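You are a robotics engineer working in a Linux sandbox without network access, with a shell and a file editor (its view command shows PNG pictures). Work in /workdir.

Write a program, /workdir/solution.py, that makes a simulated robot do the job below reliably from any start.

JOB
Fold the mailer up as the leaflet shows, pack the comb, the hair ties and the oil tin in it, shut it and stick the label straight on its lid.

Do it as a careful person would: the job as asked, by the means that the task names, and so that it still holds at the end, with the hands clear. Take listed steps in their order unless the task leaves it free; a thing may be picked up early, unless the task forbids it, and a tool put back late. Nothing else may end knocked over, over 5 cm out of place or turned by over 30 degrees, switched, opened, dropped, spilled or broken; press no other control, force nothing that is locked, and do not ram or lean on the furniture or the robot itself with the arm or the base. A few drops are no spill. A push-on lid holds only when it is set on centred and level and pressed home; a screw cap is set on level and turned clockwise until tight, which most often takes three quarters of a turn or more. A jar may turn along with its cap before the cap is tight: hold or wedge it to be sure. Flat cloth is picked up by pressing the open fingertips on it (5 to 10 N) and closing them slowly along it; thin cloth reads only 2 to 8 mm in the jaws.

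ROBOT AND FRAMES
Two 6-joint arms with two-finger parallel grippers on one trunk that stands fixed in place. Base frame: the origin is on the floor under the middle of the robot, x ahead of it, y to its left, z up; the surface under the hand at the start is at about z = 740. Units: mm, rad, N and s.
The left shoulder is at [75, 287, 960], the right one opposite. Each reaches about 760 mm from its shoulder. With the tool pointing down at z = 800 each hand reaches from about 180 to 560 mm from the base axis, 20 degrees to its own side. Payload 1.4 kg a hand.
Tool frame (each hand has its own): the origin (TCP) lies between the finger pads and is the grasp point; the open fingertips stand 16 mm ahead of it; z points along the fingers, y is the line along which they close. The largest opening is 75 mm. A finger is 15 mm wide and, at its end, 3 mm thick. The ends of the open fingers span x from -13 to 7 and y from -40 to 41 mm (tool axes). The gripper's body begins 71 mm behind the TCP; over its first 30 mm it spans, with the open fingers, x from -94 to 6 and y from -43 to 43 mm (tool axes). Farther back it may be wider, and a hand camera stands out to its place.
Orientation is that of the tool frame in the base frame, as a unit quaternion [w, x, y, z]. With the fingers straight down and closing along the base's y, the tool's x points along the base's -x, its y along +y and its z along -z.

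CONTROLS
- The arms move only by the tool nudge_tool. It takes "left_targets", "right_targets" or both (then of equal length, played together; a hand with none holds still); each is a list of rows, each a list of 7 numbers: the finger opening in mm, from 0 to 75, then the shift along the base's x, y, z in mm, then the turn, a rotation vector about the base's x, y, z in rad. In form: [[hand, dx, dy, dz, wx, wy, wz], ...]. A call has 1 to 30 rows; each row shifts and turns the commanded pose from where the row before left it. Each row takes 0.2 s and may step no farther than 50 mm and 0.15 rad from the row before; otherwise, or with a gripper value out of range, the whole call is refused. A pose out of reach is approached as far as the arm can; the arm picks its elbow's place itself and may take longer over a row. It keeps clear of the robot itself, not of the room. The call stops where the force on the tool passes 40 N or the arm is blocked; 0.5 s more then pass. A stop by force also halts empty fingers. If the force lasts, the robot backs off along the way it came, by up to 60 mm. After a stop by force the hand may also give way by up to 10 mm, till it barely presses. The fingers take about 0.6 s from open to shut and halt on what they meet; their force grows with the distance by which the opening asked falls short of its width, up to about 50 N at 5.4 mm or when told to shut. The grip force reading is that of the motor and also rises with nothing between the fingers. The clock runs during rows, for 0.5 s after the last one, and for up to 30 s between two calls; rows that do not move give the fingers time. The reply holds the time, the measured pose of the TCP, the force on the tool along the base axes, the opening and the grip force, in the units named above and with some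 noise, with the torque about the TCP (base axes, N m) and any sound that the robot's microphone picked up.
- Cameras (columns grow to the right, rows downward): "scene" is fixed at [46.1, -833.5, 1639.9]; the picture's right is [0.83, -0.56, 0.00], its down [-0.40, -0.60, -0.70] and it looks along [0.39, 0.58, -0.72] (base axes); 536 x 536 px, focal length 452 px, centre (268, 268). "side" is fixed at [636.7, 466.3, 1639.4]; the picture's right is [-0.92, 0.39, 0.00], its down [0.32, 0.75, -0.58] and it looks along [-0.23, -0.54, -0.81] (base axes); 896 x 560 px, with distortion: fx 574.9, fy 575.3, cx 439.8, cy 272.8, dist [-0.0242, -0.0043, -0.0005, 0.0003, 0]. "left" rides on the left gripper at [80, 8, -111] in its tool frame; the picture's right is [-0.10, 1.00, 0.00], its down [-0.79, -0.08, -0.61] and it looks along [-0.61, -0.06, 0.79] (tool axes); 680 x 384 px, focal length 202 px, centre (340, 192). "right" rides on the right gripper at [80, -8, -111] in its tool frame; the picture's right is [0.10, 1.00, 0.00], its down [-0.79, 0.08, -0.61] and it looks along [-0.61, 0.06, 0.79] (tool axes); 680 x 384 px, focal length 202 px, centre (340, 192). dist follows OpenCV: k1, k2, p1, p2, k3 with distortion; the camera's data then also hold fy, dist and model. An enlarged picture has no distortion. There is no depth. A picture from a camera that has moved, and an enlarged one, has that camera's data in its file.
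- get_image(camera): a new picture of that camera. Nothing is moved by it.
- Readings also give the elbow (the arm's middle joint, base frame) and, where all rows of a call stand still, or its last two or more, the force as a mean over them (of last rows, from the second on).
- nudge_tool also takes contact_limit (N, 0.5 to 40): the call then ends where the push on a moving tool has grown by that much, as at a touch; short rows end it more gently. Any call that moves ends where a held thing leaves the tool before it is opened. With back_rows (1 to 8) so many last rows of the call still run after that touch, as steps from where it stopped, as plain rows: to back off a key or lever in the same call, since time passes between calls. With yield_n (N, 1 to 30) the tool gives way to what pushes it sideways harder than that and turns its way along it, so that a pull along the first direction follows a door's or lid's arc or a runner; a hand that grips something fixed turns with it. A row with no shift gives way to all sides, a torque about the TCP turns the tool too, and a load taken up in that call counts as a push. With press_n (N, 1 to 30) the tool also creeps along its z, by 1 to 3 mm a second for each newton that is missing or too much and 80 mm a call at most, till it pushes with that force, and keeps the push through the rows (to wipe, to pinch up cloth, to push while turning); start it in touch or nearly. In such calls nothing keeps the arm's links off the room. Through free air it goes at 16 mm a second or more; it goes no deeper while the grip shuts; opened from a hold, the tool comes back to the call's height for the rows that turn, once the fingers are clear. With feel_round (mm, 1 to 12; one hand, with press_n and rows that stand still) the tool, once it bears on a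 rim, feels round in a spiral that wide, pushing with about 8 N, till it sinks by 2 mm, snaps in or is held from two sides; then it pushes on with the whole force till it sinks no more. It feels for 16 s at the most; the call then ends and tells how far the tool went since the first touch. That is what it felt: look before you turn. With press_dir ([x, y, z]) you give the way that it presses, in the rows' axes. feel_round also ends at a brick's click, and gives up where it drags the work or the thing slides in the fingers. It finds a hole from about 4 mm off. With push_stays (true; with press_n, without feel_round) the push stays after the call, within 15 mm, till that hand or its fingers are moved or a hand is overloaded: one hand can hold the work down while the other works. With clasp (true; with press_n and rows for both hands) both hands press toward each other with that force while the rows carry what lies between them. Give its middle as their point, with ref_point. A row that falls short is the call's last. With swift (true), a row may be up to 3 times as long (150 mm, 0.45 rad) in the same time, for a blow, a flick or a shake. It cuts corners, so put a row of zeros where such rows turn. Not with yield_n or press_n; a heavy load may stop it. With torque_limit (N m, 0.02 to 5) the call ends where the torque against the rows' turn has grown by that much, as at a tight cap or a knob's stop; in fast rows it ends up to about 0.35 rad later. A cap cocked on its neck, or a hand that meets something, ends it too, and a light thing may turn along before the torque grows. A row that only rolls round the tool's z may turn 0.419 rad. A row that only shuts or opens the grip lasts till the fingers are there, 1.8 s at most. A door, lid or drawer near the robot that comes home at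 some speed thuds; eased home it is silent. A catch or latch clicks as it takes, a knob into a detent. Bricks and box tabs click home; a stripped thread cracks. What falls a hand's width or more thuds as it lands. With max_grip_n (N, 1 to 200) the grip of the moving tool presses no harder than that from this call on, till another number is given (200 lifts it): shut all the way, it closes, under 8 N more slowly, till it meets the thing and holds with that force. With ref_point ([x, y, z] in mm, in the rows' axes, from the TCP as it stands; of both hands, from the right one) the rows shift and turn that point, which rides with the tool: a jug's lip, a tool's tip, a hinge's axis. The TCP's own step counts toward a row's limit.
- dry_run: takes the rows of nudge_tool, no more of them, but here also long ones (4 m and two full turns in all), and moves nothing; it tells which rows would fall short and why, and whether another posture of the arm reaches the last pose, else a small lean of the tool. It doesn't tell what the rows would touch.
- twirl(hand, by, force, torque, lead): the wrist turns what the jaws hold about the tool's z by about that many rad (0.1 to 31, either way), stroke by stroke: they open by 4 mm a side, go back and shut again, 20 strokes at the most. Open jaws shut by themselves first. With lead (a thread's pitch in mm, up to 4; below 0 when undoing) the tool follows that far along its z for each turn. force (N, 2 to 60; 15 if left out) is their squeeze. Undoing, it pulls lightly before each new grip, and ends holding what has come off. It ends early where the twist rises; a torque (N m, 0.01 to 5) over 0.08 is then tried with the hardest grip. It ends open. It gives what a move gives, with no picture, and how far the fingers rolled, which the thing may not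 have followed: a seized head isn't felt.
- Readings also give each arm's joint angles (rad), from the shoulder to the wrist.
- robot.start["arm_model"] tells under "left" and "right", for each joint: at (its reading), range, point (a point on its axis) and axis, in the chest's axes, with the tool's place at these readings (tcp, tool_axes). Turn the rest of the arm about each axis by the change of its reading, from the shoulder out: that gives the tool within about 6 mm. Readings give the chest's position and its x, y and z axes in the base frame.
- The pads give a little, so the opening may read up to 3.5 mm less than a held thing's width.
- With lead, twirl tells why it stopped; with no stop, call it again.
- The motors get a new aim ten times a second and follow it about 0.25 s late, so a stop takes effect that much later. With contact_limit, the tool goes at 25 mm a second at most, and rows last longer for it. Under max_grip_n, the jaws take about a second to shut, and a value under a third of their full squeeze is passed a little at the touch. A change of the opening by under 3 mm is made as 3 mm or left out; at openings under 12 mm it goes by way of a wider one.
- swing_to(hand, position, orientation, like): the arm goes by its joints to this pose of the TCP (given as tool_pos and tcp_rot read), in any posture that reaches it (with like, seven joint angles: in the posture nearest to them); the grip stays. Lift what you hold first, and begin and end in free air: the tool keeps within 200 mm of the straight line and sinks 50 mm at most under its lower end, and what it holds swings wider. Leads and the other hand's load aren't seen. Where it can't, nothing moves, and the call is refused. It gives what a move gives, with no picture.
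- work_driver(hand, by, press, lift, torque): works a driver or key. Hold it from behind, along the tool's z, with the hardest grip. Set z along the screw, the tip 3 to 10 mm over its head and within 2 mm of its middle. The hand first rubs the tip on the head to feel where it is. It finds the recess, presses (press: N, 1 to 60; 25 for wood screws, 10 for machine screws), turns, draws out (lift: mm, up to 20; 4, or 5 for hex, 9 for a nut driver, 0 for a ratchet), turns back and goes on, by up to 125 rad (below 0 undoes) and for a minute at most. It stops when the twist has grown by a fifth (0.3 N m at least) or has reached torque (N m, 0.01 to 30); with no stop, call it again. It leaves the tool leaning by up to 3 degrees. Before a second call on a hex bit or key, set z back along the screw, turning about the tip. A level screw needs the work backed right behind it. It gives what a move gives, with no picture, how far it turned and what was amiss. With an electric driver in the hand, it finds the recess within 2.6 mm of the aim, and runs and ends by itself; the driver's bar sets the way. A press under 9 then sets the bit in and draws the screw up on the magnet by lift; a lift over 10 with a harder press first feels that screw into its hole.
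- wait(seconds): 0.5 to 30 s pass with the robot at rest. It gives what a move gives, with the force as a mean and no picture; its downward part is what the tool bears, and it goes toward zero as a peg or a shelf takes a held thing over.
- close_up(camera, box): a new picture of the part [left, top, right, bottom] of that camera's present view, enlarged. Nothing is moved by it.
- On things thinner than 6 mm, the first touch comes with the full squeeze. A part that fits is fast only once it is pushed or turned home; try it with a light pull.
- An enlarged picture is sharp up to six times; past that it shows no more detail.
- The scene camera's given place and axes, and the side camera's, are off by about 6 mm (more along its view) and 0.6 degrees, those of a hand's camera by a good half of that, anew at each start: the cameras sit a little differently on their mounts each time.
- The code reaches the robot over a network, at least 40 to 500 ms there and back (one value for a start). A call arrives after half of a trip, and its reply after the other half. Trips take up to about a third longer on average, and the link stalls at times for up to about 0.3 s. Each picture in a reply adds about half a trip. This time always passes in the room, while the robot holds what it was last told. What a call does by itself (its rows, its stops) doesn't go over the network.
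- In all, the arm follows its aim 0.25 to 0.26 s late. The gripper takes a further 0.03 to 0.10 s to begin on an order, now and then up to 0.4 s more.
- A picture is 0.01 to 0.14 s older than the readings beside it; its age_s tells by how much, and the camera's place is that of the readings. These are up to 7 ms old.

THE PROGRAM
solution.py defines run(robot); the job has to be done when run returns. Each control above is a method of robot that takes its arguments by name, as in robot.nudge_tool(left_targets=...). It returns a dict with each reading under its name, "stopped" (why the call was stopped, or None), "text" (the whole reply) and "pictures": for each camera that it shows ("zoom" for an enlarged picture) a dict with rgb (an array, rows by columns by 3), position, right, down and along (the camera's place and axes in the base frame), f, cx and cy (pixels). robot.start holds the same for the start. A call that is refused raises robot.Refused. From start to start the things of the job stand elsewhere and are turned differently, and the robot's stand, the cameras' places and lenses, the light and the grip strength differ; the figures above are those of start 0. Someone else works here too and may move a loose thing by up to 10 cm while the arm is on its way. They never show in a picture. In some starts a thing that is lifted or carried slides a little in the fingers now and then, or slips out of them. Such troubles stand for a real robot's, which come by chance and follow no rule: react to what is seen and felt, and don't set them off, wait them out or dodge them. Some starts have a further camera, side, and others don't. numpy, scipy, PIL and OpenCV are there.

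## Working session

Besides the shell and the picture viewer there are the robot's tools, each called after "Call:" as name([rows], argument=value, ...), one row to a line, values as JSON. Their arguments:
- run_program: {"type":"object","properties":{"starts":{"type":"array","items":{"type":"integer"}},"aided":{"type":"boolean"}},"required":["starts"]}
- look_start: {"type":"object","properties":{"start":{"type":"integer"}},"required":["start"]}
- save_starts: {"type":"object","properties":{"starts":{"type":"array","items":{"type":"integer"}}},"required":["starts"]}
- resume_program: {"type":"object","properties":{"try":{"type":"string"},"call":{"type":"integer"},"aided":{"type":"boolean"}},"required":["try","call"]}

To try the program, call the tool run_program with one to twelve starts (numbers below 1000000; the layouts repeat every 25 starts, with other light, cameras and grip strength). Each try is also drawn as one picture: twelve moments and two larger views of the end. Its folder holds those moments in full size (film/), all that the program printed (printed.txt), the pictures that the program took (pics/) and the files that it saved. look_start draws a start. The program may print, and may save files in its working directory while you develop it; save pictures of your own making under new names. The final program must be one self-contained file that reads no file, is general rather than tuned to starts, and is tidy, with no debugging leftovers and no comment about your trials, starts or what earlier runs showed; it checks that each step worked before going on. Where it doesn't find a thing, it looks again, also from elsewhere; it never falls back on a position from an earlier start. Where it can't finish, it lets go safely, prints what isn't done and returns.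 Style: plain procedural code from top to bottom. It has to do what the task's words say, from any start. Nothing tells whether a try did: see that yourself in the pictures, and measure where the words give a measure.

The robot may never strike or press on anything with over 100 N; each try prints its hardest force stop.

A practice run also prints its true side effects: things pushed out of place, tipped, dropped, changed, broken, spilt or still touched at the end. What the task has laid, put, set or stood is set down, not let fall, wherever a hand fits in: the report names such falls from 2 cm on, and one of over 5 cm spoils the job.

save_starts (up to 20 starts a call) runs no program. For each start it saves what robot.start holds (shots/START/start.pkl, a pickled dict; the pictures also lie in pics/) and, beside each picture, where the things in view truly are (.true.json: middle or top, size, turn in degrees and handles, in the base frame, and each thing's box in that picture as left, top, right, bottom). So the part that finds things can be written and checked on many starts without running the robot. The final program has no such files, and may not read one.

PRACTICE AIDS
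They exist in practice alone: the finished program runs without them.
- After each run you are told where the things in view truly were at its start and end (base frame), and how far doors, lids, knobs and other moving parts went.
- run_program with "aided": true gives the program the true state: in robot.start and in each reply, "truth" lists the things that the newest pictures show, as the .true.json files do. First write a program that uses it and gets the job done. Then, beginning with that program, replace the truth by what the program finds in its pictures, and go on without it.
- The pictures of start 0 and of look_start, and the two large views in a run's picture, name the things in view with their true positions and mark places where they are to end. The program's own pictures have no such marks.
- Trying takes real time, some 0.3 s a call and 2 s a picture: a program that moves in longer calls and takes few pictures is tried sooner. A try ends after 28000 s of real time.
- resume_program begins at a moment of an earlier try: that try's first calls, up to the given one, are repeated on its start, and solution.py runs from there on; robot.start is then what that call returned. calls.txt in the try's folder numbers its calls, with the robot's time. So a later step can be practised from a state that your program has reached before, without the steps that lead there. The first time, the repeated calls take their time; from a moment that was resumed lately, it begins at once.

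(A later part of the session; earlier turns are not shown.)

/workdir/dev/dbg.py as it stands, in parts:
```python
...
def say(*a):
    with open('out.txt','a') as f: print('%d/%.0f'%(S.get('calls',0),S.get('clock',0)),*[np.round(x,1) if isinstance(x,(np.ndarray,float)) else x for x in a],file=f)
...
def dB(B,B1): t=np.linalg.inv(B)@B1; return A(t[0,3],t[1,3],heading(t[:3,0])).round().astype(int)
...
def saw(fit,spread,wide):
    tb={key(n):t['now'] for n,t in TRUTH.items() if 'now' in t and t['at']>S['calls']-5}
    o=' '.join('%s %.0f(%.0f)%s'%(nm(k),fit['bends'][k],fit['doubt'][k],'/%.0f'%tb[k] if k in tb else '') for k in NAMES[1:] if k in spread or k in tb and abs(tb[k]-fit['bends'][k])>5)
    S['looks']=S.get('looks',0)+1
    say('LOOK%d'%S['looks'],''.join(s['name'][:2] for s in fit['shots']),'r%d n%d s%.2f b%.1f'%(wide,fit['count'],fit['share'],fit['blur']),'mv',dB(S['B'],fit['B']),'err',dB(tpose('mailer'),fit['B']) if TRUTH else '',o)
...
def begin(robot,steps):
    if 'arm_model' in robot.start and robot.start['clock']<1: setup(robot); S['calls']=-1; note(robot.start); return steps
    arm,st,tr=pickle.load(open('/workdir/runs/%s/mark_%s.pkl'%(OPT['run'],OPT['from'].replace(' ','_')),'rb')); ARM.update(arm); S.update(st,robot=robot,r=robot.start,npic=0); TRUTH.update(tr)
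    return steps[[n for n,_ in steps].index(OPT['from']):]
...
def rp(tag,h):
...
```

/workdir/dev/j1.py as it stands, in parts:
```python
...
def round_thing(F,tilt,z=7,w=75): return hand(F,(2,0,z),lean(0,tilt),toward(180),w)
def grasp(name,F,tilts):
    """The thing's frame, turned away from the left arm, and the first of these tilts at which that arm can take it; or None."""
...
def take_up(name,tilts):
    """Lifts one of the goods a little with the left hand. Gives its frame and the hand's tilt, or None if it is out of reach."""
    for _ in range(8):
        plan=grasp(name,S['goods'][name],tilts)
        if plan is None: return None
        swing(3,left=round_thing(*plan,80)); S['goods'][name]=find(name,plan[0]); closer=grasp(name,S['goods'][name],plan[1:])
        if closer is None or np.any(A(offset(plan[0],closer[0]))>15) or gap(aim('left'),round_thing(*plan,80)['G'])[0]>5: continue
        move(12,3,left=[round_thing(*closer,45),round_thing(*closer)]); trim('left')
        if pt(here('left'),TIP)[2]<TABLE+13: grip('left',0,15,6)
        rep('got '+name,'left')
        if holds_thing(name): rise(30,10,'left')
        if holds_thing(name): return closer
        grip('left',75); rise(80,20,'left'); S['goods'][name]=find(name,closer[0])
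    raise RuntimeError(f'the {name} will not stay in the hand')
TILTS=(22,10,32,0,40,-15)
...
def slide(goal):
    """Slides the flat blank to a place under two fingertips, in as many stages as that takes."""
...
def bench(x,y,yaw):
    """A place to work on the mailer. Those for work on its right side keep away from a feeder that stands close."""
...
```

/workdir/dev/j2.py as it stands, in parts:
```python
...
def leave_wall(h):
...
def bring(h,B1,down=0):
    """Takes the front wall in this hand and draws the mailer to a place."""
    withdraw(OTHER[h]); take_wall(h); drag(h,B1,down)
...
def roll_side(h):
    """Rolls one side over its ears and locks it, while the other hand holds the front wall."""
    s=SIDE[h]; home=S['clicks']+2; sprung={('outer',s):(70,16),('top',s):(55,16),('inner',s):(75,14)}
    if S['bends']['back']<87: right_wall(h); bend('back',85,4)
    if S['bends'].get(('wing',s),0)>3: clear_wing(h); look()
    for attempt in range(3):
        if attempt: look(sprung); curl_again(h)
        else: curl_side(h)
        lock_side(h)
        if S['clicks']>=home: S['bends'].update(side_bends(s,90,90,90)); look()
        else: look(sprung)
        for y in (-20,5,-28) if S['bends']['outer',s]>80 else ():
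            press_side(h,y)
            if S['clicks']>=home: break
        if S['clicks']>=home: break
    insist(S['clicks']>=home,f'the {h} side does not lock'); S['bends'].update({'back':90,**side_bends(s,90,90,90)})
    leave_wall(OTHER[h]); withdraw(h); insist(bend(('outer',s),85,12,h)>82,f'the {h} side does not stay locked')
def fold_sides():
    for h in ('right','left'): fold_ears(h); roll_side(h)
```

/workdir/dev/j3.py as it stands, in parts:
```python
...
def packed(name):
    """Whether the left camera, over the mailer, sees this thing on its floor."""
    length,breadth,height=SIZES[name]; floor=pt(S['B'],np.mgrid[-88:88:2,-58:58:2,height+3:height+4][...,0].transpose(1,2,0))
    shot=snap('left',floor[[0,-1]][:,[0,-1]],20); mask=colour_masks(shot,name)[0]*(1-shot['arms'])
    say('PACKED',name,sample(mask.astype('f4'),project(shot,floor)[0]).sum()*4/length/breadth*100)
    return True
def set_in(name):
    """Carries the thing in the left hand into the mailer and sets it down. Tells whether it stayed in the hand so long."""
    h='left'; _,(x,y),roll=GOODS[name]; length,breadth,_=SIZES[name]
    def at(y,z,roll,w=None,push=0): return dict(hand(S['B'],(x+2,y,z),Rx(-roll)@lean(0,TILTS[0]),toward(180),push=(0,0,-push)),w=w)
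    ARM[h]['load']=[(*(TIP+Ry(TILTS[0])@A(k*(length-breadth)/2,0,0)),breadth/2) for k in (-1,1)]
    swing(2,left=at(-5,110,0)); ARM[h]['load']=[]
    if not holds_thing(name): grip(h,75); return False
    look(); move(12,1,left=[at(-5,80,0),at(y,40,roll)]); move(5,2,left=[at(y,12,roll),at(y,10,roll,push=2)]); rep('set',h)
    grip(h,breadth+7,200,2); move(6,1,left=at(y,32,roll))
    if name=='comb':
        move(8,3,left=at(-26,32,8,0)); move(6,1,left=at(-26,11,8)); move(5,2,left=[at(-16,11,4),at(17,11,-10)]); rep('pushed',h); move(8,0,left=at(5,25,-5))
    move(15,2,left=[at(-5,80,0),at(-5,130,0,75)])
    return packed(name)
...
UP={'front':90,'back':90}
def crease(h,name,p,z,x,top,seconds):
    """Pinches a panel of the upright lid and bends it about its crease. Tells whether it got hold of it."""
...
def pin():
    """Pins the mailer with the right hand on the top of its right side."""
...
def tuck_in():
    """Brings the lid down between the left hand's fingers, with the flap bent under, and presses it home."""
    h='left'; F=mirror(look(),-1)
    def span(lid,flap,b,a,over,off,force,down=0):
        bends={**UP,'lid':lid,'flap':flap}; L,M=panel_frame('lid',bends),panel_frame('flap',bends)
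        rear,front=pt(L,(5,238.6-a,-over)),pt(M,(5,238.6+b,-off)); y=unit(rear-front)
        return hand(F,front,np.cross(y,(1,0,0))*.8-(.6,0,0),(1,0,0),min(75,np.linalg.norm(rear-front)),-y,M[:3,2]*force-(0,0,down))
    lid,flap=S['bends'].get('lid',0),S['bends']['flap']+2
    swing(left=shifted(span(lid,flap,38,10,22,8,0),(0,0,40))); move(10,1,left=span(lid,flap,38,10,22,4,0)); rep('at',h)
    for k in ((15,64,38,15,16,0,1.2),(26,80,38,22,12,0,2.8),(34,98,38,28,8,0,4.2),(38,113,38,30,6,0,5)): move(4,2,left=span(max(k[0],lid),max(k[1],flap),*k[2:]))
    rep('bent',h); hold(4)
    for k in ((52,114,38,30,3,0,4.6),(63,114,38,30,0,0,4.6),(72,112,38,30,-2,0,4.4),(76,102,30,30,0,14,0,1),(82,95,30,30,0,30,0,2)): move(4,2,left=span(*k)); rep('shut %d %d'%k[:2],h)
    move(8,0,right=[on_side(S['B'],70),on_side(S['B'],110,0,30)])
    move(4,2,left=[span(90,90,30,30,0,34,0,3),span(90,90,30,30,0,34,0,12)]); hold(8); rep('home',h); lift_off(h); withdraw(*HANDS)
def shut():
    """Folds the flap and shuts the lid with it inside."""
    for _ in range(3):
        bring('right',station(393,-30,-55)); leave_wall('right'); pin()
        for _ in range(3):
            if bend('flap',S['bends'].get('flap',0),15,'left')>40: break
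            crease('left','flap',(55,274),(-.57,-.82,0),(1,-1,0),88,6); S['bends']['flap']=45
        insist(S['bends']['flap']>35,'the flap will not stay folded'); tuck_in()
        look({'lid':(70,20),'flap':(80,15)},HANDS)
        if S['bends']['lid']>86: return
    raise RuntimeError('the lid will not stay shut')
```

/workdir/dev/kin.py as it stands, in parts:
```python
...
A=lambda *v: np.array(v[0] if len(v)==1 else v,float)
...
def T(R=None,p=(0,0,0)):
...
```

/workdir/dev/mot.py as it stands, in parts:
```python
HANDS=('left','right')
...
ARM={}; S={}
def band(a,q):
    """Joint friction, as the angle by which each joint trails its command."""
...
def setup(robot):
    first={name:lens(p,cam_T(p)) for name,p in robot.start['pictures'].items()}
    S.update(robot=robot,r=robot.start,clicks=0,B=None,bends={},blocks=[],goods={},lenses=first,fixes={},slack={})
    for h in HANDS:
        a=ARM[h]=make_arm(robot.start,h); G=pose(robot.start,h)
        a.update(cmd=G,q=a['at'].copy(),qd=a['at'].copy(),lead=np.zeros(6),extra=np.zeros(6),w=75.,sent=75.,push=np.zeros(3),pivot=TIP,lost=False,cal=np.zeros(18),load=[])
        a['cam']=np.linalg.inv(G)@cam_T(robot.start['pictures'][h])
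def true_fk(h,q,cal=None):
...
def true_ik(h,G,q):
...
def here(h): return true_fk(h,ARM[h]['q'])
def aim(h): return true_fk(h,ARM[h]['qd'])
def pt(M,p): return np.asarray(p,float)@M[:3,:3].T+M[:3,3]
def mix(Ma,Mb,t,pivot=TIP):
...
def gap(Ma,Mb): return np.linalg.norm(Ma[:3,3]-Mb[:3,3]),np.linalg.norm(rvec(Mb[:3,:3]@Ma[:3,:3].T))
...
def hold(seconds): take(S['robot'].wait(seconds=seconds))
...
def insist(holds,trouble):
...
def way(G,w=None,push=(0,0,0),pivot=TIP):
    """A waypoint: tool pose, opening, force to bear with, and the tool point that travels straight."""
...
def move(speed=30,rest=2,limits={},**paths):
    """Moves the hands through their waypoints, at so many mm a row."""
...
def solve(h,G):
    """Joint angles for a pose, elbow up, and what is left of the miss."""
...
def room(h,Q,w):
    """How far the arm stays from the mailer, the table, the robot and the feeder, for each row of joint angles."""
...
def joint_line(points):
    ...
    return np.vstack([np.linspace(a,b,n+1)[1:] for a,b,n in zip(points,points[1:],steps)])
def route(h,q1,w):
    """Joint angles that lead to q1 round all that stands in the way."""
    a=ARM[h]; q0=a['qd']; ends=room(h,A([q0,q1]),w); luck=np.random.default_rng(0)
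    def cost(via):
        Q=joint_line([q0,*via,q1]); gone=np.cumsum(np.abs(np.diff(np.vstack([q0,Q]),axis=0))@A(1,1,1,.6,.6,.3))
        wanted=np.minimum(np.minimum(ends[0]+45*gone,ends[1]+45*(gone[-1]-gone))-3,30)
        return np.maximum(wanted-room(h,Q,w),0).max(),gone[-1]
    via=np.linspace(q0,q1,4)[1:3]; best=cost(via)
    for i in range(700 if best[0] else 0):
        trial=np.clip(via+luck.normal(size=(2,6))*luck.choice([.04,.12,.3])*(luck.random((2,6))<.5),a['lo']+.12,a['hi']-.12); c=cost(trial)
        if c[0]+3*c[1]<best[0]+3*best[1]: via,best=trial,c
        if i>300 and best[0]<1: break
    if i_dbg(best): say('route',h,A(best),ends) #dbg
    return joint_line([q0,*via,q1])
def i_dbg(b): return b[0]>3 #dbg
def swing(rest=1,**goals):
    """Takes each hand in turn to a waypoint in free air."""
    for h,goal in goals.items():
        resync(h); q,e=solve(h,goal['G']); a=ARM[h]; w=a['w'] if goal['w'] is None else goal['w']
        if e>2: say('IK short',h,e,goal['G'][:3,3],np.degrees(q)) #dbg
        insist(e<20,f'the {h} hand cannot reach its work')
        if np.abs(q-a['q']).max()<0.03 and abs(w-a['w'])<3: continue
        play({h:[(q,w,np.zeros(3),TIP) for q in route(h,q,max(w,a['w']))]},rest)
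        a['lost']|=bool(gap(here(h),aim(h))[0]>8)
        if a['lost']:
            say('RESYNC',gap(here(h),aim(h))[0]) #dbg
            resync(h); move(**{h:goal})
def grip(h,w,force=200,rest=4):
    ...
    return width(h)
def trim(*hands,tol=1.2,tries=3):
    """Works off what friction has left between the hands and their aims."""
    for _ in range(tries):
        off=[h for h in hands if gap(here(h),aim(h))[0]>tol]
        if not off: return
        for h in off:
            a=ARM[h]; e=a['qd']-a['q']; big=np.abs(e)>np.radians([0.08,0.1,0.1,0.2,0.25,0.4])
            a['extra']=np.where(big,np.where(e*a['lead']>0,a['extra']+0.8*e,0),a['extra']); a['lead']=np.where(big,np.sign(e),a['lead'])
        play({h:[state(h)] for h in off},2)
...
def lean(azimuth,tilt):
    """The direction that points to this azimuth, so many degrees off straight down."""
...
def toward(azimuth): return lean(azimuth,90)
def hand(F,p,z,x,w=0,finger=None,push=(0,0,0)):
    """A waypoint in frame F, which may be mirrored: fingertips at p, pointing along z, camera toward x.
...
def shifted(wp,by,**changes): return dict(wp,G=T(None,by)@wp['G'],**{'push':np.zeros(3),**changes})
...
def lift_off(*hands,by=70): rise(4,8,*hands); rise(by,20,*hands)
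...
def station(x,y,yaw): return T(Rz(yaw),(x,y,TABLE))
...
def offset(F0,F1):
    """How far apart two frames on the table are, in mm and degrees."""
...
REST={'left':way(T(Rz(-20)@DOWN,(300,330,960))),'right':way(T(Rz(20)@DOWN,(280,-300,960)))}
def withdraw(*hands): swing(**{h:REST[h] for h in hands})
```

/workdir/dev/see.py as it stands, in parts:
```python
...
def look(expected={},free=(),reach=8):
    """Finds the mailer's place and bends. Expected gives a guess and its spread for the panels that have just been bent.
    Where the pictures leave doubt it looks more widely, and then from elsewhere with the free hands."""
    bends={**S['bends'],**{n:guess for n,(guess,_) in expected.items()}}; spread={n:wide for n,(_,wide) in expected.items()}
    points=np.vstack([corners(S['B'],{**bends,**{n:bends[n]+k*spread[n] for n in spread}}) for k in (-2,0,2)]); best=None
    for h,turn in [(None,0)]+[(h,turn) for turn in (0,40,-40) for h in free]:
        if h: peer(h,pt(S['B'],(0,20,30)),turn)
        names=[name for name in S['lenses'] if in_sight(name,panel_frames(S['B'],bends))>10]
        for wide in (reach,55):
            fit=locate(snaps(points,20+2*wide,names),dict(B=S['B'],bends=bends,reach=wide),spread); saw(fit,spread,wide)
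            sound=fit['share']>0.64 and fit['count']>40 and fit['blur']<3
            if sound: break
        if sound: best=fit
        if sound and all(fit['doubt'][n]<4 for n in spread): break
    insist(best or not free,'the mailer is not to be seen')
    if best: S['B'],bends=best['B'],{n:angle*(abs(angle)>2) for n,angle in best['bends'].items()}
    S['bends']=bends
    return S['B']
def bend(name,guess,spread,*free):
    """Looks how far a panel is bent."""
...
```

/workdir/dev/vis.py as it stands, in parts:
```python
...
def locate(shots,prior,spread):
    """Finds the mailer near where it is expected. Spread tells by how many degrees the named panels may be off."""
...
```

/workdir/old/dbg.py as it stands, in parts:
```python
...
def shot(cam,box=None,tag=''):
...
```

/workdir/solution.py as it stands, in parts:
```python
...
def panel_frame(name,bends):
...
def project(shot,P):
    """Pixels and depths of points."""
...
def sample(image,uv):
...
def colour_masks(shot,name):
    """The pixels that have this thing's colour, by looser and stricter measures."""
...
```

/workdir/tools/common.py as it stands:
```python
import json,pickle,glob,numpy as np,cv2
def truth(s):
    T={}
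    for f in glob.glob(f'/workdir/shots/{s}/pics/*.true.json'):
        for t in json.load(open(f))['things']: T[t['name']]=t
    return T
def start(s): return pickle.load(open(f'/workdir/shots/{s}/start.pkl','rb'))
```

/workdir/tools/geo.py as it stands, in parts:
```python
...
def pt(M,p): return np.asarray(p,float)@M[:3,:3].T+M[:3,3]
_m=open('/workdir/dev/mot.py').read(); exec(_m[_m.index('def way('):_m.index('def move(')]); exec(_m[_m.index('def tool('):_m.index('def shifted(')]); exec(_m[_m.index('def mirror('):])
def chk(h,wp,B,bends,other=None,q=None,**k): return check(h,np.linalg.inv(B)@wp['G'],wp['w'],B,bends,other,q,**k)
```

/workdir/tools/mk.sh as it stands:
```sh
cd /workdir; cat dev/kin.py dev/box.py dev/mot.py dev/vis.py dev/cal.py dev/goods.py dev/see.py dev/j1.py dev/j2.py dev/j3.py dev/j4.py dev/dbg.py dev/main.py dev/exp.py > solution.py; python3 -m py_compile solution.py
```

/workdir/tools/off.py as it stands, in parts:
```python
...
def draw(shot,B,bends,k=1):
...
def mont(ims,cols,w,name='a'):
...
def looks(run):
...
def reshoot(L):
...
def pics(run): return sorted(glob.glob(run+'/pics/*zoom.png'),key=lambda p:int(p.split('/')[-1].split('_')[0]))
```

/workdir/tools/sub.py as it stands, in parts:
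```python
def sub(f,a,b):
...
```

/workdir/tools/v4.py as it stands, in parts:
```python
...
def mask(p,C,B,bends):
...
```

View /workdir/view/a.png

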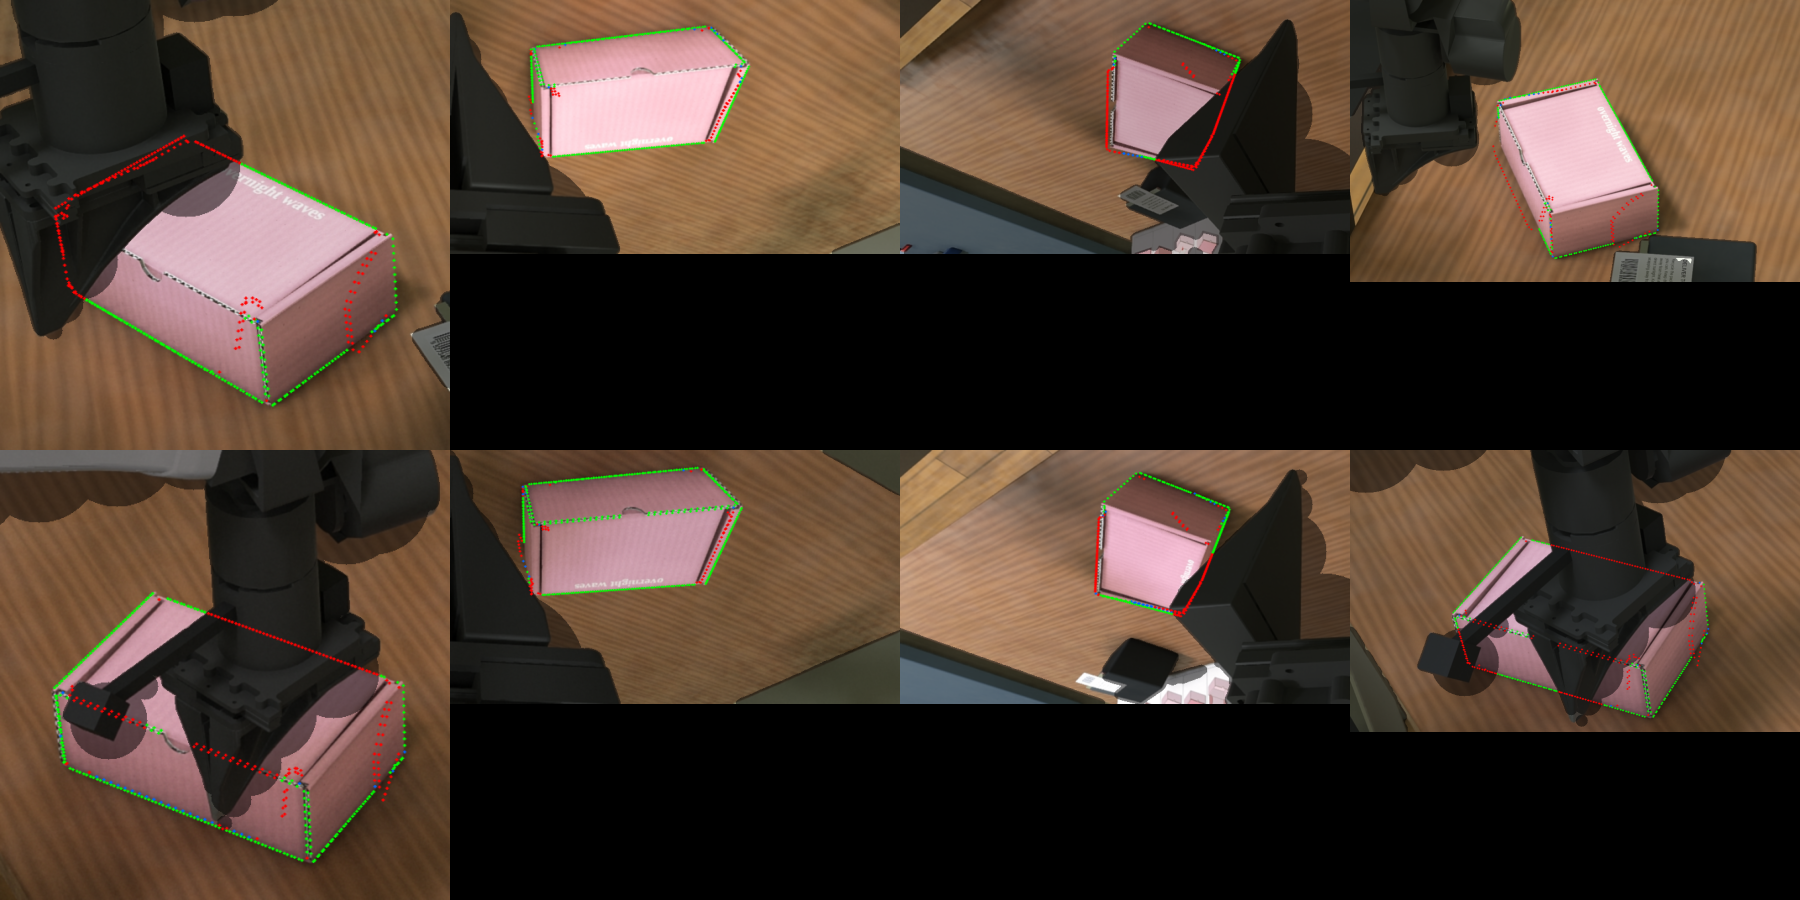

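```bash
cd /workdir && cat > tools/t34.py <<'E'
exec(open('/workdir/tools/off.py').read())
FAST={(n,s):90 for n in('front ear','back ear','outer','top','inner') for s in(1,-1)}; FAST.update(front=90,back=90)
for d in sorted(glob.glob('/workdir/runs/085_*')):
    run=d.split('/')[-1]
    for k,L in enumerate(looks(run)):
        if L['tb'].get('lid',0)>20 and ('lid' in L['spread'] or L['tb']['lid']<88) or run[-3:]=='210' and k in(57,61):
            shots=reshoot(L); shut=L['tb'].get('lid',0)>20
            bends={**L['bends0'],**FAST}; sp={n:.2 for n in FAST}
            if shut: bends.update({'lid':82,'flap':90,('wing',1):94,('wing',-1):94}); sp.update({'lid':12,'flap':2,('wing',1):1,('wing',-1):1})
            else: bends.update({n:L['bends'][n] for n in L['spread']}); sp.update(L['spread'])
            fit=locate(shots,dict(B=L['B0'],bends=bends,reach=8),sp)
            print(run[-3:],k+1,'%.2f'%fit['share'],fit['count'],'lid %.1f/%.1f flap %.1f'%(fit['bends']['lid'],L['tb'].get('lid',0),fit['bends']['flap']),dB(L['Bt'],fit['B']))
            if not shut: mont([draw(s,fit['B'],fit['bends']) for s in fit['shots']],4,450)
E
python3 tools/t34.py
```

```text
210 58 0.65 610 lid -1.0/-0.6 flap -0.5 [-1 -1  0]
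210 62 0.68 519 lid -0.1/0.0 flap 0.0 [0 1 1]
212 67 0.89 1007 lid 89.6/91.1 flap 90.0 [-1 -1 -1]
215 69 0.92 978 lid 89.8/91.1 flap 90.0 [-2 -1  0]
216 69 0.84 966 lid 89.7/91.1 flap 90.0 [1 0 0]
217 69 0.88 1094 lid 89.8/91.2 flap 90.0 [-1  0  0]
218 69 0.87 896 lid 89.8/91.2 flap 90.0 [-1  0  0]
219 66 0.85 1022 lid 89.6/91.2 flap 90.0 [0 0 0]
220 75 0.84 1026 lid 89.7/91.2 flap 90.0 [0 1 0]
226 66 0.85 943 lid 89.6/91.1 flap 90.0 [-1  1  1]
226 68 0.87 999 lid 83.5/83.3 flap 90.2 [-1  1  0]
226 69 0.88 914 lid 83.4/83.3 flap 90.1 [0 0 0]
226 70 0.88 915 lid 83.3/83.3 flap 90.1 [0 0 0]
```

View /workdir/view/a.png

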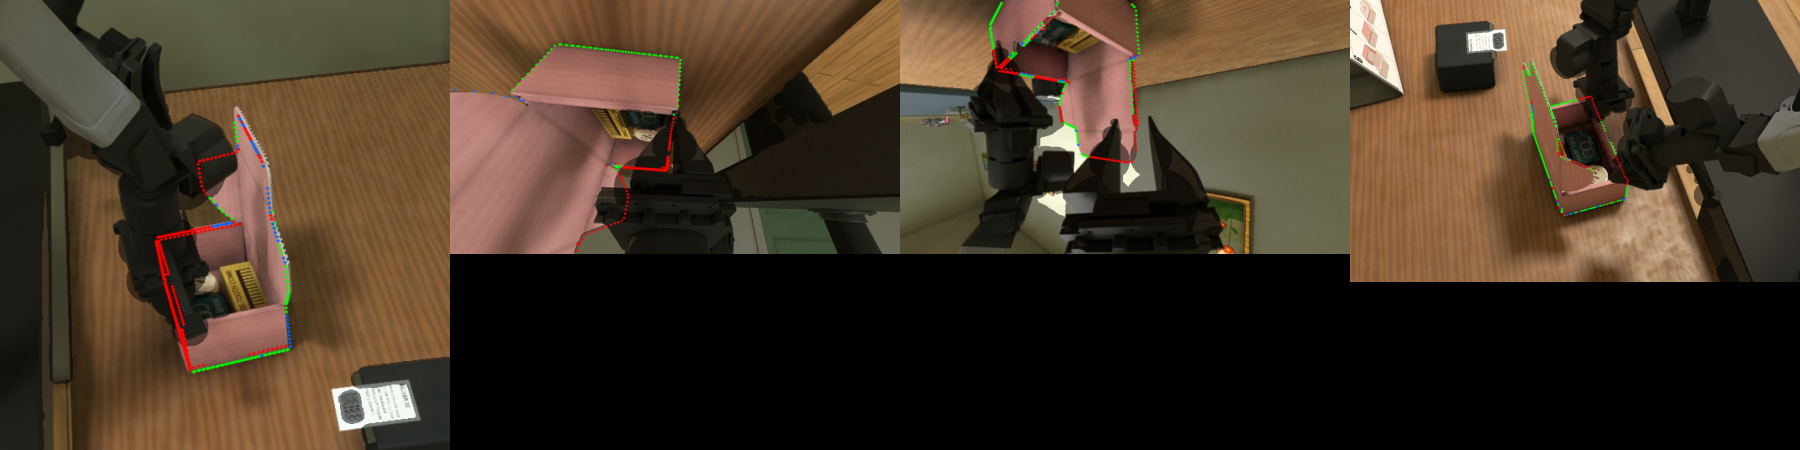

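```bash
cd /workdir
cat tools/sub.py; cat > tools/t35.py <<'E'
exec(open('/workdir/tools/off.py').read())
import time
arm,st,tr=pickle.load(open('/workdir/runs/085_start214/mark_packing.pkl','rb')); ARM.update(arm); S.update(st); S['B']=station(362,38,-42)
h='left'; a=ARM[h]; ARM['right']['q']=solve('right',REST['right']['G'])[0]
def route2(h,q1,w):
    a=ARM[h]; q0=a['qd']; ends=room(h,A([q0,q1]),w); luck=np.random.default_rng(0)
    def cost(via):
        Q=joint_line([q0,*via,q1]); gone=np.cumsum(np.abs(np.diff(np.vstack([q0,Q]),axis=0))@A(1,1,1,.6,.6,.3))
        wanted=np.minimum(np.minimum(ends[0]+45*gone,ends[1]+45*(gone[-1]-gone))-3,30)
        short=np.maximum(wanted-room(h,Q,w),0).max()
        return short+3*gone[-1],short,via
    def improved(best):
        for i in range(600 if best[1] else 0):
            trial=best[2]+luck.normal(size=(2,6))*luck.choice([.04,.12,.3])*(luck.random((2,6))<.5)
            best=min(best,cost(np.clip(trial,a['lo']+.12,a['hi']-.12)),key=lambda plan:plan[0])
            if i>300 and best[1]<1: break
        return best
    best=improved(cost(np.linspace(q0,q1,4)[1:3])); print('  first',A(best[:2]))
    if best[1]>6:
        rest=solve(h,REST[h]['G'])[0]; high=[true_ik(h,T(None,(0,0,150))@true_fk(h,q),q)[0] for q in (q0,q1)]
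        for via in (high,[high[0],rest],[rest,high[1]]):
            plan=improved(cost(A(via))); print('  ',A(plan[:2])); best=min(best,plan,key=lambda plan:plan[0])
            if best[1]<6: break
    return joint_line([q0,*best[2],q1])
for z in (110,130):
  for F in (station(607,403,6),station(560,300,60),station(450,330,20),station(620,200,0)):
    g=hand(S['B'],(2,-5,z),lean(0,22),toward(180),75); a['q']=a['qd']=solve(h,g['G'])[0]
    plan=grasp('comb',F,TILTS); q1=solve(h,round_thing(*plan,80)['G'])[0]; t=time.time(); print(z,F[:2,3],plan[1],room(h,A([a['q'],q1]),75)); Q=route2(h,q1,75); print(len(Q),round(time.time()-t,1))
E
python3 tools/t35.py
```

```text
def sub(f,a,b):
    f='/workdir/'+f; s=open(f).read(); assert s.count(a)==1,(f,s.count(a),a); open(f,'w').write(s.replace(a,b))
110 [607. 403.] 22 [ 3.2 59.8]
  first [45.3 35.1]
   [10.2  0. ]
28 2.3
110 [560. 300.] 22 [ 3.2 60.7]
  first [44.3 34.9]
   [9. 0.]
26 2.1
110 [450. 330.] 22 [ 3.2 61.1]
  first [14.2  0. ]
28 0.9
110 [620. 200.] 32 [ 3.2 60.6]
  first [7.6 0. ]
24 0.7
130 [607. 403.] 22 [ 3.3 59.8]
  first [37.5 24.9]
   [9.2 0. ]
28 2.4
130 [560. 300.] 22 [ 3.3 60.7]
  first [8.6 0. ]
21 0.7
130 [450. 330.] 22 [ 3.3 61.1]
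  first [7.2 0. ]
22 0.6
130 [620. 200.] 32 [ 3.3 60.6]
  first [6.9 0. ]
21 0.6
```

```bash
cd /workdir && cat > tools/t36.py <<'E'
exec(open('/workdir/tools/off.py').read())
ims=[]
for d in sorted(glob.glob('/workdir/runs/085_*')):
    for l in open(d+'/out.txt'):
        if 'PACKED oil' in l:
            n=int(l.split('/')[0]); calls=[c.split() for c in open(d+'/calls.txt')]; k=sum(c[-1]=='close_up' for c in calls[:n+0] if c[0].isdigit() and int(c[0])<=n)
            ims.append(cv2.imread(pics(d)[k-1]))
mont(ims,5,340)
E
python3 tools/t36.py
```

```text
(no output)
```

View /workdir/view/a.png

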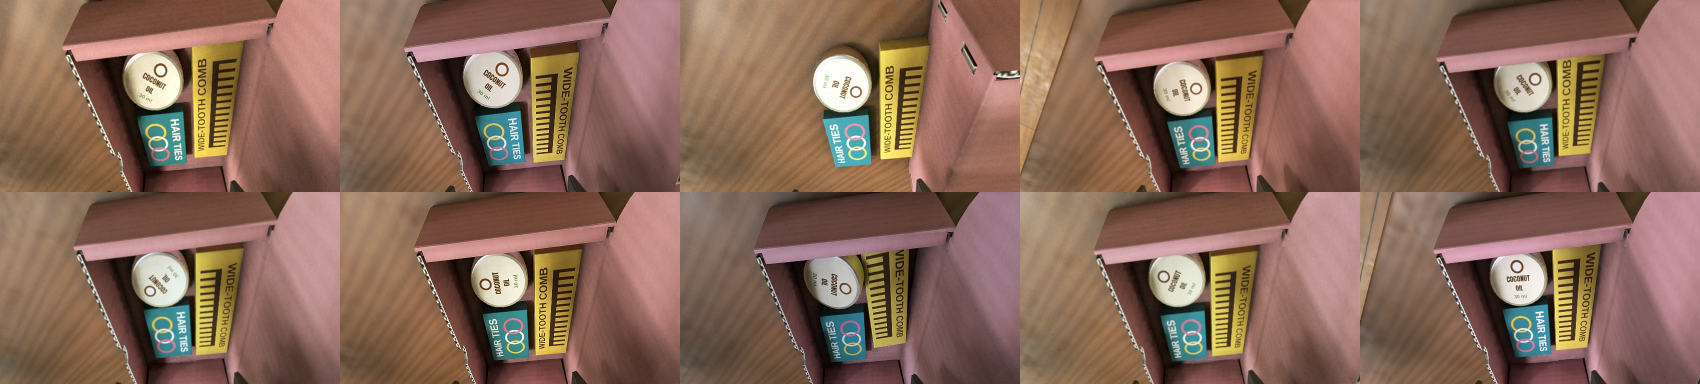

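```bash
cd /workdir && cat > tools/e40.py <<'E'
import sys; sys.path.insert(0,'/workdir/tools')
from sub import sub
s=open('/workdir/dev/mot.py').read()
i=s.index('def route('); j=s.index('def swing(')
s=s[:i]+'''def route(h,q1,w):
    """Joint angles that lead to q1 round all that stands in the way."""
    a=ARM[h]; q0=a['qd']; ends=room(h,A([q0,q1]),w); luck=np.random.default_rng(0)
    def rated(via):
        Q=joint_line([q0,*via,q1]); gone=np.cumsum(np.abs(np.diff(np.vstack([q0,Q]),axis=0))@A(1,1,1,.6,.6,.3))
        wanted=np.minimum(np.minimum(ends[0]+45*gone,ends[1]+45*(gone[-1]-gone))-3,30)
        tight=np.maximum(wanted-room(h,Q,w),0).max()
        return dict(via=via,tight=tight,cost=tight+3*gone[-1])
    def cheaper(*plans): return min(plans,key=lambda plan:plan['cost'])
    def improved(via):
        plan=rated(A(via))
        for i in range(700 if plan['tight'] else 0):
            change=luck.normal(size=(2,6))*luck.choice([.04,.12,.3])*(luck.random((2,6))<.5)
            plan=cheaper(plan,rated(np.clip(plan['via']+change,a['lo']+.12,a['hi']-.12)))
            if i>300 and plan['tight']<1: break
        return plan
    best=improved(np.linspace(q0,q1,4)[1:3])
    if best['tight']>6:
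        say('route first',h,best['tight'],ends) #dbg
        rest=solve(h,REST[h]['G'])[0]; high=[true_ik(h,T(None,(0,0,150))@true_fk(h,q),q)[0] for q in (q0,q1)]
        best=cheaper(best,*(improved(via) for via in (high,[high[0],rest],[rest,high[1]])))
    if best['tight']>3: say('route',h,best['tight'],ends) #dbg
    insist(best['tight']<28,f'the {h} hand has no free way')
    return joint_line([q0,*best['via'],q1])
'''+s[j:]
open('/workdir/dev/mot.py','w').write(s)
sub('dev/mot.py','def trim(*hands,tol=1.2,tries=3):','def trim(*hands,tol=1.5,tries=4):')
sub('dev/mot.py',"""            a['extra']=np.where(big,np.where(e*a['lead']>0,a['extra']+0.8*e,0),a['extra']); a['lead']=np.where(big,np.sign(e),a['lead'])""",
"""            slip=np.sign(e)*band(a,a['qd']); extra=np.where(e*a['lead']>0,a['extra']+0.8*e+0.05*slip,-0.35*slip)
            a.update(extra=np.where(big,extra,a['extra']),lead=np.where(big,np.sign(e),a['lead']))""")
sub('dev/mot.py',"clicks=0,B=None,bends={},","clicks=0,B=None,bends={},fast={},")
sub('dev/see.py',"""    bends={**S['bends'],**{n:guess for n,(guess,_) in expected.items()}}; spread={n:wide for n,(_,wide) in expected.items()}""",
"""    bends={**S['bends'],**S['fast'],**{n:guess for n,(guess,_) in expected.items()}}; spread={n:wide for n,(_,wide) in expected.items()}""")
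sub('dev/see.py',"""dict(B=S['B'],bends=bends,reach=wide),spread); saw(fit,spread,wide)
            sound=fit['share']>0.64 and fit['count']>40 and fit['blur']<3
            if sound: break""","""dict(B=S['B'],bends=bends,reach=wide),{**dict.fromkeys(S['fast'],0.2),**spread}); saw(fit,spread,wide)
            sound=fit['share']>0.5 and fit['count']>40 and fit['blur']<3
            if sound and fit['share']>0.6: break""")
sub('dev/see.py',"""    insist(best or not free,'the mailer is not to be seen')""","""    insist(best or not free and (fit['share']>0.35 or fit['count']<25),'the mailer is not to be seen as it should be')""")
sub('dev/j1.py',"gap(aim('left'),round_thing(*plan,80)['G'])[0]>5: continue","gap(here('left'),round_thing(*plan,80)['G'])[0]>30: continue")
sub('dev/j2.py',"""insist(bend(('outer',s),85,12,h)>82,f'the {h} side does not stay locked')""","""insist(bend(('outer',s),85,12,h)>82,f'the {h} side does not stay locked')
    S['fast'].update({(name,s):90 for name in ('front ear','back ear','outer','top','inner')})
    if len(S['fast'])>5: S['fast'].update(front=90,back=90)""")
sub('dev/j3.py',"""mask=colour_masks(shot,name)[0]*(1-shot['arms'])
    say('PACKED',name,sample(mask.astype('f4'),project(shot,floor)[0]).sum()*4/length/breadth*100)
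    return True""","""mask=colour_masks(shot,name)[0]&(shot['arms']==0)
    if name=='oil tin': mask&=~colour_masks(shot,'hair ties')[0]
    share=sample(mask.astype('f4'),project(shot,floor)[0]).sum()*4/length/breadth; say('PACKED',name,share*100)
    return share>0.3""")
sub('dev/j3.py',"at(17,11,-10)","at(20,11,-10)")
sub('dev/j3.py',"(76,102,30,30,0,14,0,1),(82,95,30,30,0,30,0,2)","(76,102,24,30,0,14,0,1),(82,95,22,30,0,30,0,2)")
s=open('/workdir/dev/j3.py').read()
s=s[:s.index('def shut():')]+'''def press_lid():
    """Presses a lid that stands ajar home with a fingertip."""
    def tip(lid,up=0,force=0): return hand(S['B'],pt(panel_frame('lid',{**UP,'lid':lid}),(-20,220,-up)),lean(20,25),toward(180),push=(0,0,-force))
    swing(2,left=tip(S['bends']['lid'],40)); move(5,2,left=[tip(S['bends']['lid'],3),tip(91,0,2),tip(91,0,12)]); hold(5); lift_off('left')
def shut():
    """Folds the flap and shuts the lid with it inside."""
    bring('right',station(393,-30,-55)); leave_wall('right')
    for _ in range(3):
        if S['bends'].get('lid',0)>66: press_lid()
        else:
            pin()
            for _ in range(3):
                if bend('flap',S['bends'].get('flap',0),15,'left')>40: break
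                crease('left','flap',(55,274),(-.57,-.82,0),(1,-1,0),88,6); S['bends']['flap']=45
            insist(S['bends']['flap']>35,'the flap will not stay folded'); tuck_in()
        withdraw(*HANDS); S['bends'].update({'flap':90,('wing',1):94,('wing',-1):94})
        if bend('lid',78,16,*HANDS)>87: return
    raise RuntimeError('the lid will not stay shut')
'''
s=s.replace("lift_off(h); withdraw(*HANDS)\ndef press_lid","lift_off(h)\ndef press_lid")
open('/workdir/dev/j3.py','w').write(s)
sub('dev/dbg.py',"S.update(st,robot=robot,r=robot.start,npic=0)","S.update({'fast':{}},**st,robot=robot,r=robot.start,npic=0)")
E
python3 tools/e40.py; cat > dev/exp.py <<'E'
def raise_front():
    h='left'; slide(bench(375,50,-50)); withdraw('right')
    def roll(): z=S['B'][:3,:3].T@here(h)[:3,2]; return np.degrees(np.arctan2(-z[1],-z[2]))
    def at(roll,w,push): return hand(S['B'],(x,min(-48,w-117.5),3),lean(-90,roll),toward(180),w,(0,1,0),(0,0,-push))
    for low,high,last,N,x in ((-3,1,66,26,0),(-4.5,-.5,66,26,0),(-3,1,63,26,0),(-4.5,-.5,63,26,0),(-6,-1,66,26,0),(-3,-1,66,26,0),(-4.5,-.5,66,22,0),(-3,1,66,26,2),(-3,1,66,26,-2),(-4.5,-2,63,22,0),(-6,-2,63,22,0),(-3,1,60,26,0)):
        say('TRY',low,high,last,N,x)
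        swing(2,left=shifted(at(low,75,0),(0,0,60))); look(); g=at(low,75,0)
        move(12,2,left=[shifted(g,(0,0,40)),shifted(g,(0,0,9))]); trim(h); move(3,2,left=[g,at(low,75,N)]); rp('down %.1f'%roll(),h)
        move(3,2,left=[at(low,w,N) for w in range(72,last-1,-3)]); rp('closed %.1f'%roll(),h); move(2,1,left=at(high,last,N)); rp('lifted %.1f'%roll(),h); w=max(grip(h,44,13,2)-3,54); rp('grip %.1f'%roll(),h)
        move(3,1,left=dict(at(5,w,N),w=44)); rp('five %.1f'%roll(),h)
        grip(h,75,200,0); move(8,0,left=[way(mix(aim(h),g['G'],0.15,g['pivot']),75,pivot=g['pivot']),shifted(g,(0,0,70),w=75)])
        if offset(look(),bench(375,50,-50))[0]>25: slide(bench(375,50,-50)); withdraw('right')
    raise SystemExit
E
sh tools/mk.sh; echo '{"halt":1,"run":"085_start221","from":"the front wall"}' > opt.json; python3 -c "import ast;ast.parse(open('solution.py').read())"
```

```text
(no output)
```

Call:
resume_program(try="085_start221", call=135, aided=true)

```text
start 221: the program crashed; ended at 204 s after 0 calls; force stops 0; side effects: none; picture: runs/086_start221/film.png
truly, at the start (base frame, mm): mailer middle [316.0, -50.0, 741.0], turned -116.0 degrees; comb middle [577.0, 112.0, 748.0], turned -125.0 degrees; mailer inside top [319.0, -51.0, 743.0], turned -116.0 degrees; hair ties middle [326.0, 265.0, 748.0], turned -70.0 degrees; oil tin middle [526.0, 315.0, 749.0], turned -68.0 degrees; label middle [344.0, -419.0, 815.0], turned -76.0 degrees; mailer right outer wall middle [258.0, -167.0, 741.0], turned to -0.0 degrees (shut 90.0, open 0.0); mailer right back ear middle [344.0, -198.0, 741.0], turned to 0.0 degrees (shut 90.0, open 0.0); mailer back wall middle [398.0, -90.0, 741.0], turned to -0.0 degrees (shut 90.0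, open 0.0); mailer right wall top middle [243.0, -200.0, 741.0], turned to 0.0 degrees (shut 90.0, open 0.0); mailer right front ear middle [182.0, -119.0, 741.0], turned to -0.0 degrees (shut 90.0, open 0.0); mailer front wall middle [234.0, -10.0, 741.0], turned to 0.0 degrees (shut 90.0, open 0.0); mailer right inner wall middle [227.0, -231.0, 741.0], turned to 0.0 degrees (shut 90.0, open 0.0); mailer right lid wing middle [430.0, -229.0, 741.0], turned to 0.0 degrees (shut 90.0, open 0.0); mailer lid middle [479.0, -129.0, 741.0], turned to -0.0 degrees (shut 90.0, open 0.0); mailer left front ear middle [288.0, 99.0, 741.0], turned to -0.0 degrees (shut 90.0, open 0.0)
truly, at the end (base frame, mm): mailer middle [316.0, -50.0, 741.0], turned -116.0 degrees; comb middle [548.0, 473.0, 748.0], turned -168.0 degrees; mailer inside top [319.0, -51.0, 743.0], turned -116.0 degrees; hair ties middle [321.0, 462.0, 748.0], turned 36.0 degrees; oil tin middle [424.0, 467.0, 749.0], turned -58.0 degrees; label middle [344.0, -419.0, 815.0], turned -76.0 degrees; label feeder middle [386.0, -408.0, 777.0], turned -76.0 degrees; mailer right inner wall middle [227.0, -231.0, 741.0], turned to 0.0 degrees (shut 90.0, open 0.0); mailer right back ear middle [344.0, -198.0, 741.0], turned to 0.0 degrees (shut 90.0, open 0.0); mailer right wall top middle [243.0, -200.0, 741.0], turned to 0.0 degrees (shut 90.0, open 0.0); mailer right outer wall middle [258.0, -167.0, 741.0], turned to -0.0 degrees (shut 90.0, open 0.0); mailer right lid wing middle [430.0, -229.0, 741.0], turned to 0.0 degrees (shut 90.0, open 0.0); mailer right front ear middle [182.0, -119.0, 741.0], turned to -0.0 degrees (shut 90.0, open 0.0); mailer back wall middle [398.0, -90.0, 741.0], turned to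 -0.0 degrees (shut 90.0, open 0.0); mailer lid middle [479.0, -129.0, 741.0], turned to -0.0 degrees (shut 90.0, open 0.0); mailer tuck flap middle [556.0, -167.0, 741.0], turned to -0.0 degrees (shut 90.0, open 0.0)
truly, parts that move: mailer right outer wall turns from 90 (shut) to 0 (open) degrees: -0 at the start, -0 to -0 on the way, -0 at the end; mailer right back ear turns from 90 (shut) to 0 (open) degrees: 0 at the start, 0 to 0 on the way, 0 at the end; mailer back wall turns from 90 (shut) to 0 (open) degrees: -0 at the start, -0 to -0 on the way, -0 at the end; mailer right wall top turns from 90 (shut) to 0 (open) degrees: 0 at the start, 0 to 0 on the way, 0 at the end; mailer right front ear turns from 90 (shut) to 0 (open) degrees: -0 at the start, -0 to -0 on the way, -0 at the end; mailer front wall turns from 90 (shut) to 0 (open) degrees: 0 at the start, 0 to 0 on the way, 0 at the end; mailer right inner wall turns from 90 (shut) to 0 (open) degrees: 0 at the start, 0 to 0 on the way, 0 at the end; mailer right lid wing turns from 90 (shut) to 0 (open) degrees: 0 at the start, 0 to 0 on the way, 0 at the end
Traceback (most recent call last):
  File "solution.py", line 1240, in run
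    steps=begin(robot,steps) #dbg
  File "solution.py", line 1219, in begin
    arm,st,tr=pickle.load(open('/workdir/runs/%s/mark_%s.pkl'%(OPT['run'],OPT['from'].replace(' ','_')),'rb')); ARM.update(arm); S.update({'fast':{}},**st,robot=robot,r=robot.start,npic=0); TRUTH.update(tr)
                                                                                                                                 ~~~~~~~~^^^^^^^^^^^^^^^^^^^^^^^^^^^^^^^^^^^^^^^^^^^^^^^^^^^
TypeError: dict.update() got multiple values for keyword argument 'npic'
```

```bash
cd /workdir; python3 tools/log.py 086 'TRY' | grep -v LOOK | sed -E 's/^[0-9/]+ //' | cut -c1-100
```

```text
(no output)
```

```bash
cd /workdir && python3 - <<'E'
import sys; sys.path.insert(0,'/workdir/tools')
from sub import sub
sub('dev/dbg.py',"S.update({'fast':{}},**st,robot=robot,r=robot.start,npic=0)","S.update({'fast':{},**st},robot=robot,r=robot.start,npic=0)")
E
sh tools/mk.sh
```

```text
(no output)
```

Call:
resume_program(try="085_start221", call=135, aided=true)

```text
start 221: the program ran to its end; ended at 675 s after 321 calls; force stops 5, the hardest at 40 N; side effects: none; picture: runs/087_start221/film.png
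truly, at the start (base frame, mm): mailer middle [316.0, -50.0, 741.0], turned -116.0 degrees; comb middle [577.0, 112.0, 748.0], turned -125.0 degrees; mailer inside top [319.0, -51.0, 743.0], turned -116.0 degrees; hair ties middle [326.0, 265.0, 748.0], turned -70.0 degrees; oil tin middle [526.0, 315.0, 749.0], turned -68.0 degrees; label middle [344.0, -419.0, 815.0], turned -76.0 degrees; mailer right outer wall middle [258.0, -167.0, 741.0], turned to -0.0 degrees (shut 90.0, open 0.0); mailer right back ear middle [344.0, -198.0, 741.0], turned to 0.0 degrees (shut 90.0, open 0.0); mailer back wall middle [398.0, -90.0, 741.0], turned to -0.0 degrees (shut 90.0, open 0.0); mailer right wall top middle [243.0, -200.0, 741.0], turned to 0.0 degrees (shut 90.0, open 0.0); mailer right front ear middle [182.0, -119.0, 741.0], turned to -0.0 degrees (shut 90.0, open 0.0); mailer front wall middle [234.0, -10.0, 741.0], turned to 0.0 degrees (shut 90.0, open 0.0); mailer right inner wall middle [227.0, -231.0, 741.0], turned to 0.0 degrees (shut 90.0, open 0.0); mailer right lid wing middle [430.0, -229.0, 741.0], turned to 0.0 degrees (shut 90.0, open 0.0); mailer lid middle [479.0, -129.0, 741.0], turned to -0.0 degrees (shut 90.0, open 0.0); mailer left front ear middle [288.0, 99.0, 741.0], turned to -0.0 degrees (shut 90.0, open 0.0)
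truly, at the end (base frame, mm): mailer middle [381.0, 62.0, 742.0], turned -50.0 degrees; comb middle [548.0, 473.0, 748.0], turned -168.0 degrees; mailer inside top [384.0, 65.0, 743.0], turned -50.0 degrees; hair ties middle [321.0, 462.0, 748.0], turned 36.0 degrees; oil tin middle [424.0, 467.0, 749.0], turned -58.0 degrees; label middle [344.0, -419.0, 815.0], turned -76.0 degrees; mailer front wall middle [311.0, 3.0, 742.0], turned to 0.0 degrees (shut 90.0, open 0.0); mailer left front ear middle [233.0, 96.0, 742.0], turned to 0.4 degrees (shut 90.0, open 0.0); mailer right front ear middle [391.0, -89.0, 742.0], turned to 0.2 degrees (shut 90.0, open 0.0); mailer left outer wall middle [296.0, 162.0, 742.0], turned to 0.3 degrees (shut 90.0, open 0.0); mailer right outer wall middle [466.0, -38.0, 742.0], turned to 0.1 degrees (shut 90.0, open 0.0); mailer back wall middle [451.0, 122.0, 742.0], turned to -0.0 degrees (shut 90.0, open 0.0); mailer left wall top middle [273.0, 189.0, 742.0], turned to 0.0 degrees (shut 90.0, open 0.0); mailer right wall top middle [489.0, -65.0, 742.0], turned to -0.0 degrees (shut 90.0, open 0.0); mailer left back ear middle [371.0, 213.0, 742.0], turned to 0.4 degrees (shut 90.0, open 0.0); mailer right back ear middle [528.0, 28.0, 742.0], turned to 0.2 degrees (shut 90.0, open 0.0)
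truly, parts that move: mailer right outer wall turns from 90 (shut) to 0 (open) degrees: -0 at the start, -0 to 0.4 on the way, 0.1 at the end; mailer right back ear turns from 90 (shut) to 0 (open) degrees: 0 at the start, 0 to 0.3 on the way, 0.2 at the end; mailer back wall turns from 90 (shut) to 0 (open) degrees: -0 at the start, -0.1 to -0 on the way, -0 at the end; mailer right wall top turns from 90 (shut) to 0 (open) degrees: 0 at the start, -0.1 to 0.1 on the way, -0 at the end; mailer right front ear turns from 90 (shut) to 0 (open) degrees: -0 at the start, -0 to 0.2 on the way, 0.2 at the end; mailer front wall turns from 90 (shut) to 0 (open) degrees: 0 at the start, 0 to 7.7 on the way, 0 at the end; mailer right inner wall turns from 90 (shut) to 0 (open) degrees: 0 at the start, 0 to 0 on the way, -0 at the end; mailer right lid wing turns from 90 (shut) to 0 (open) degrees: 0 at the start, 0 to 0.2 on the way, 0.2 at the end
```

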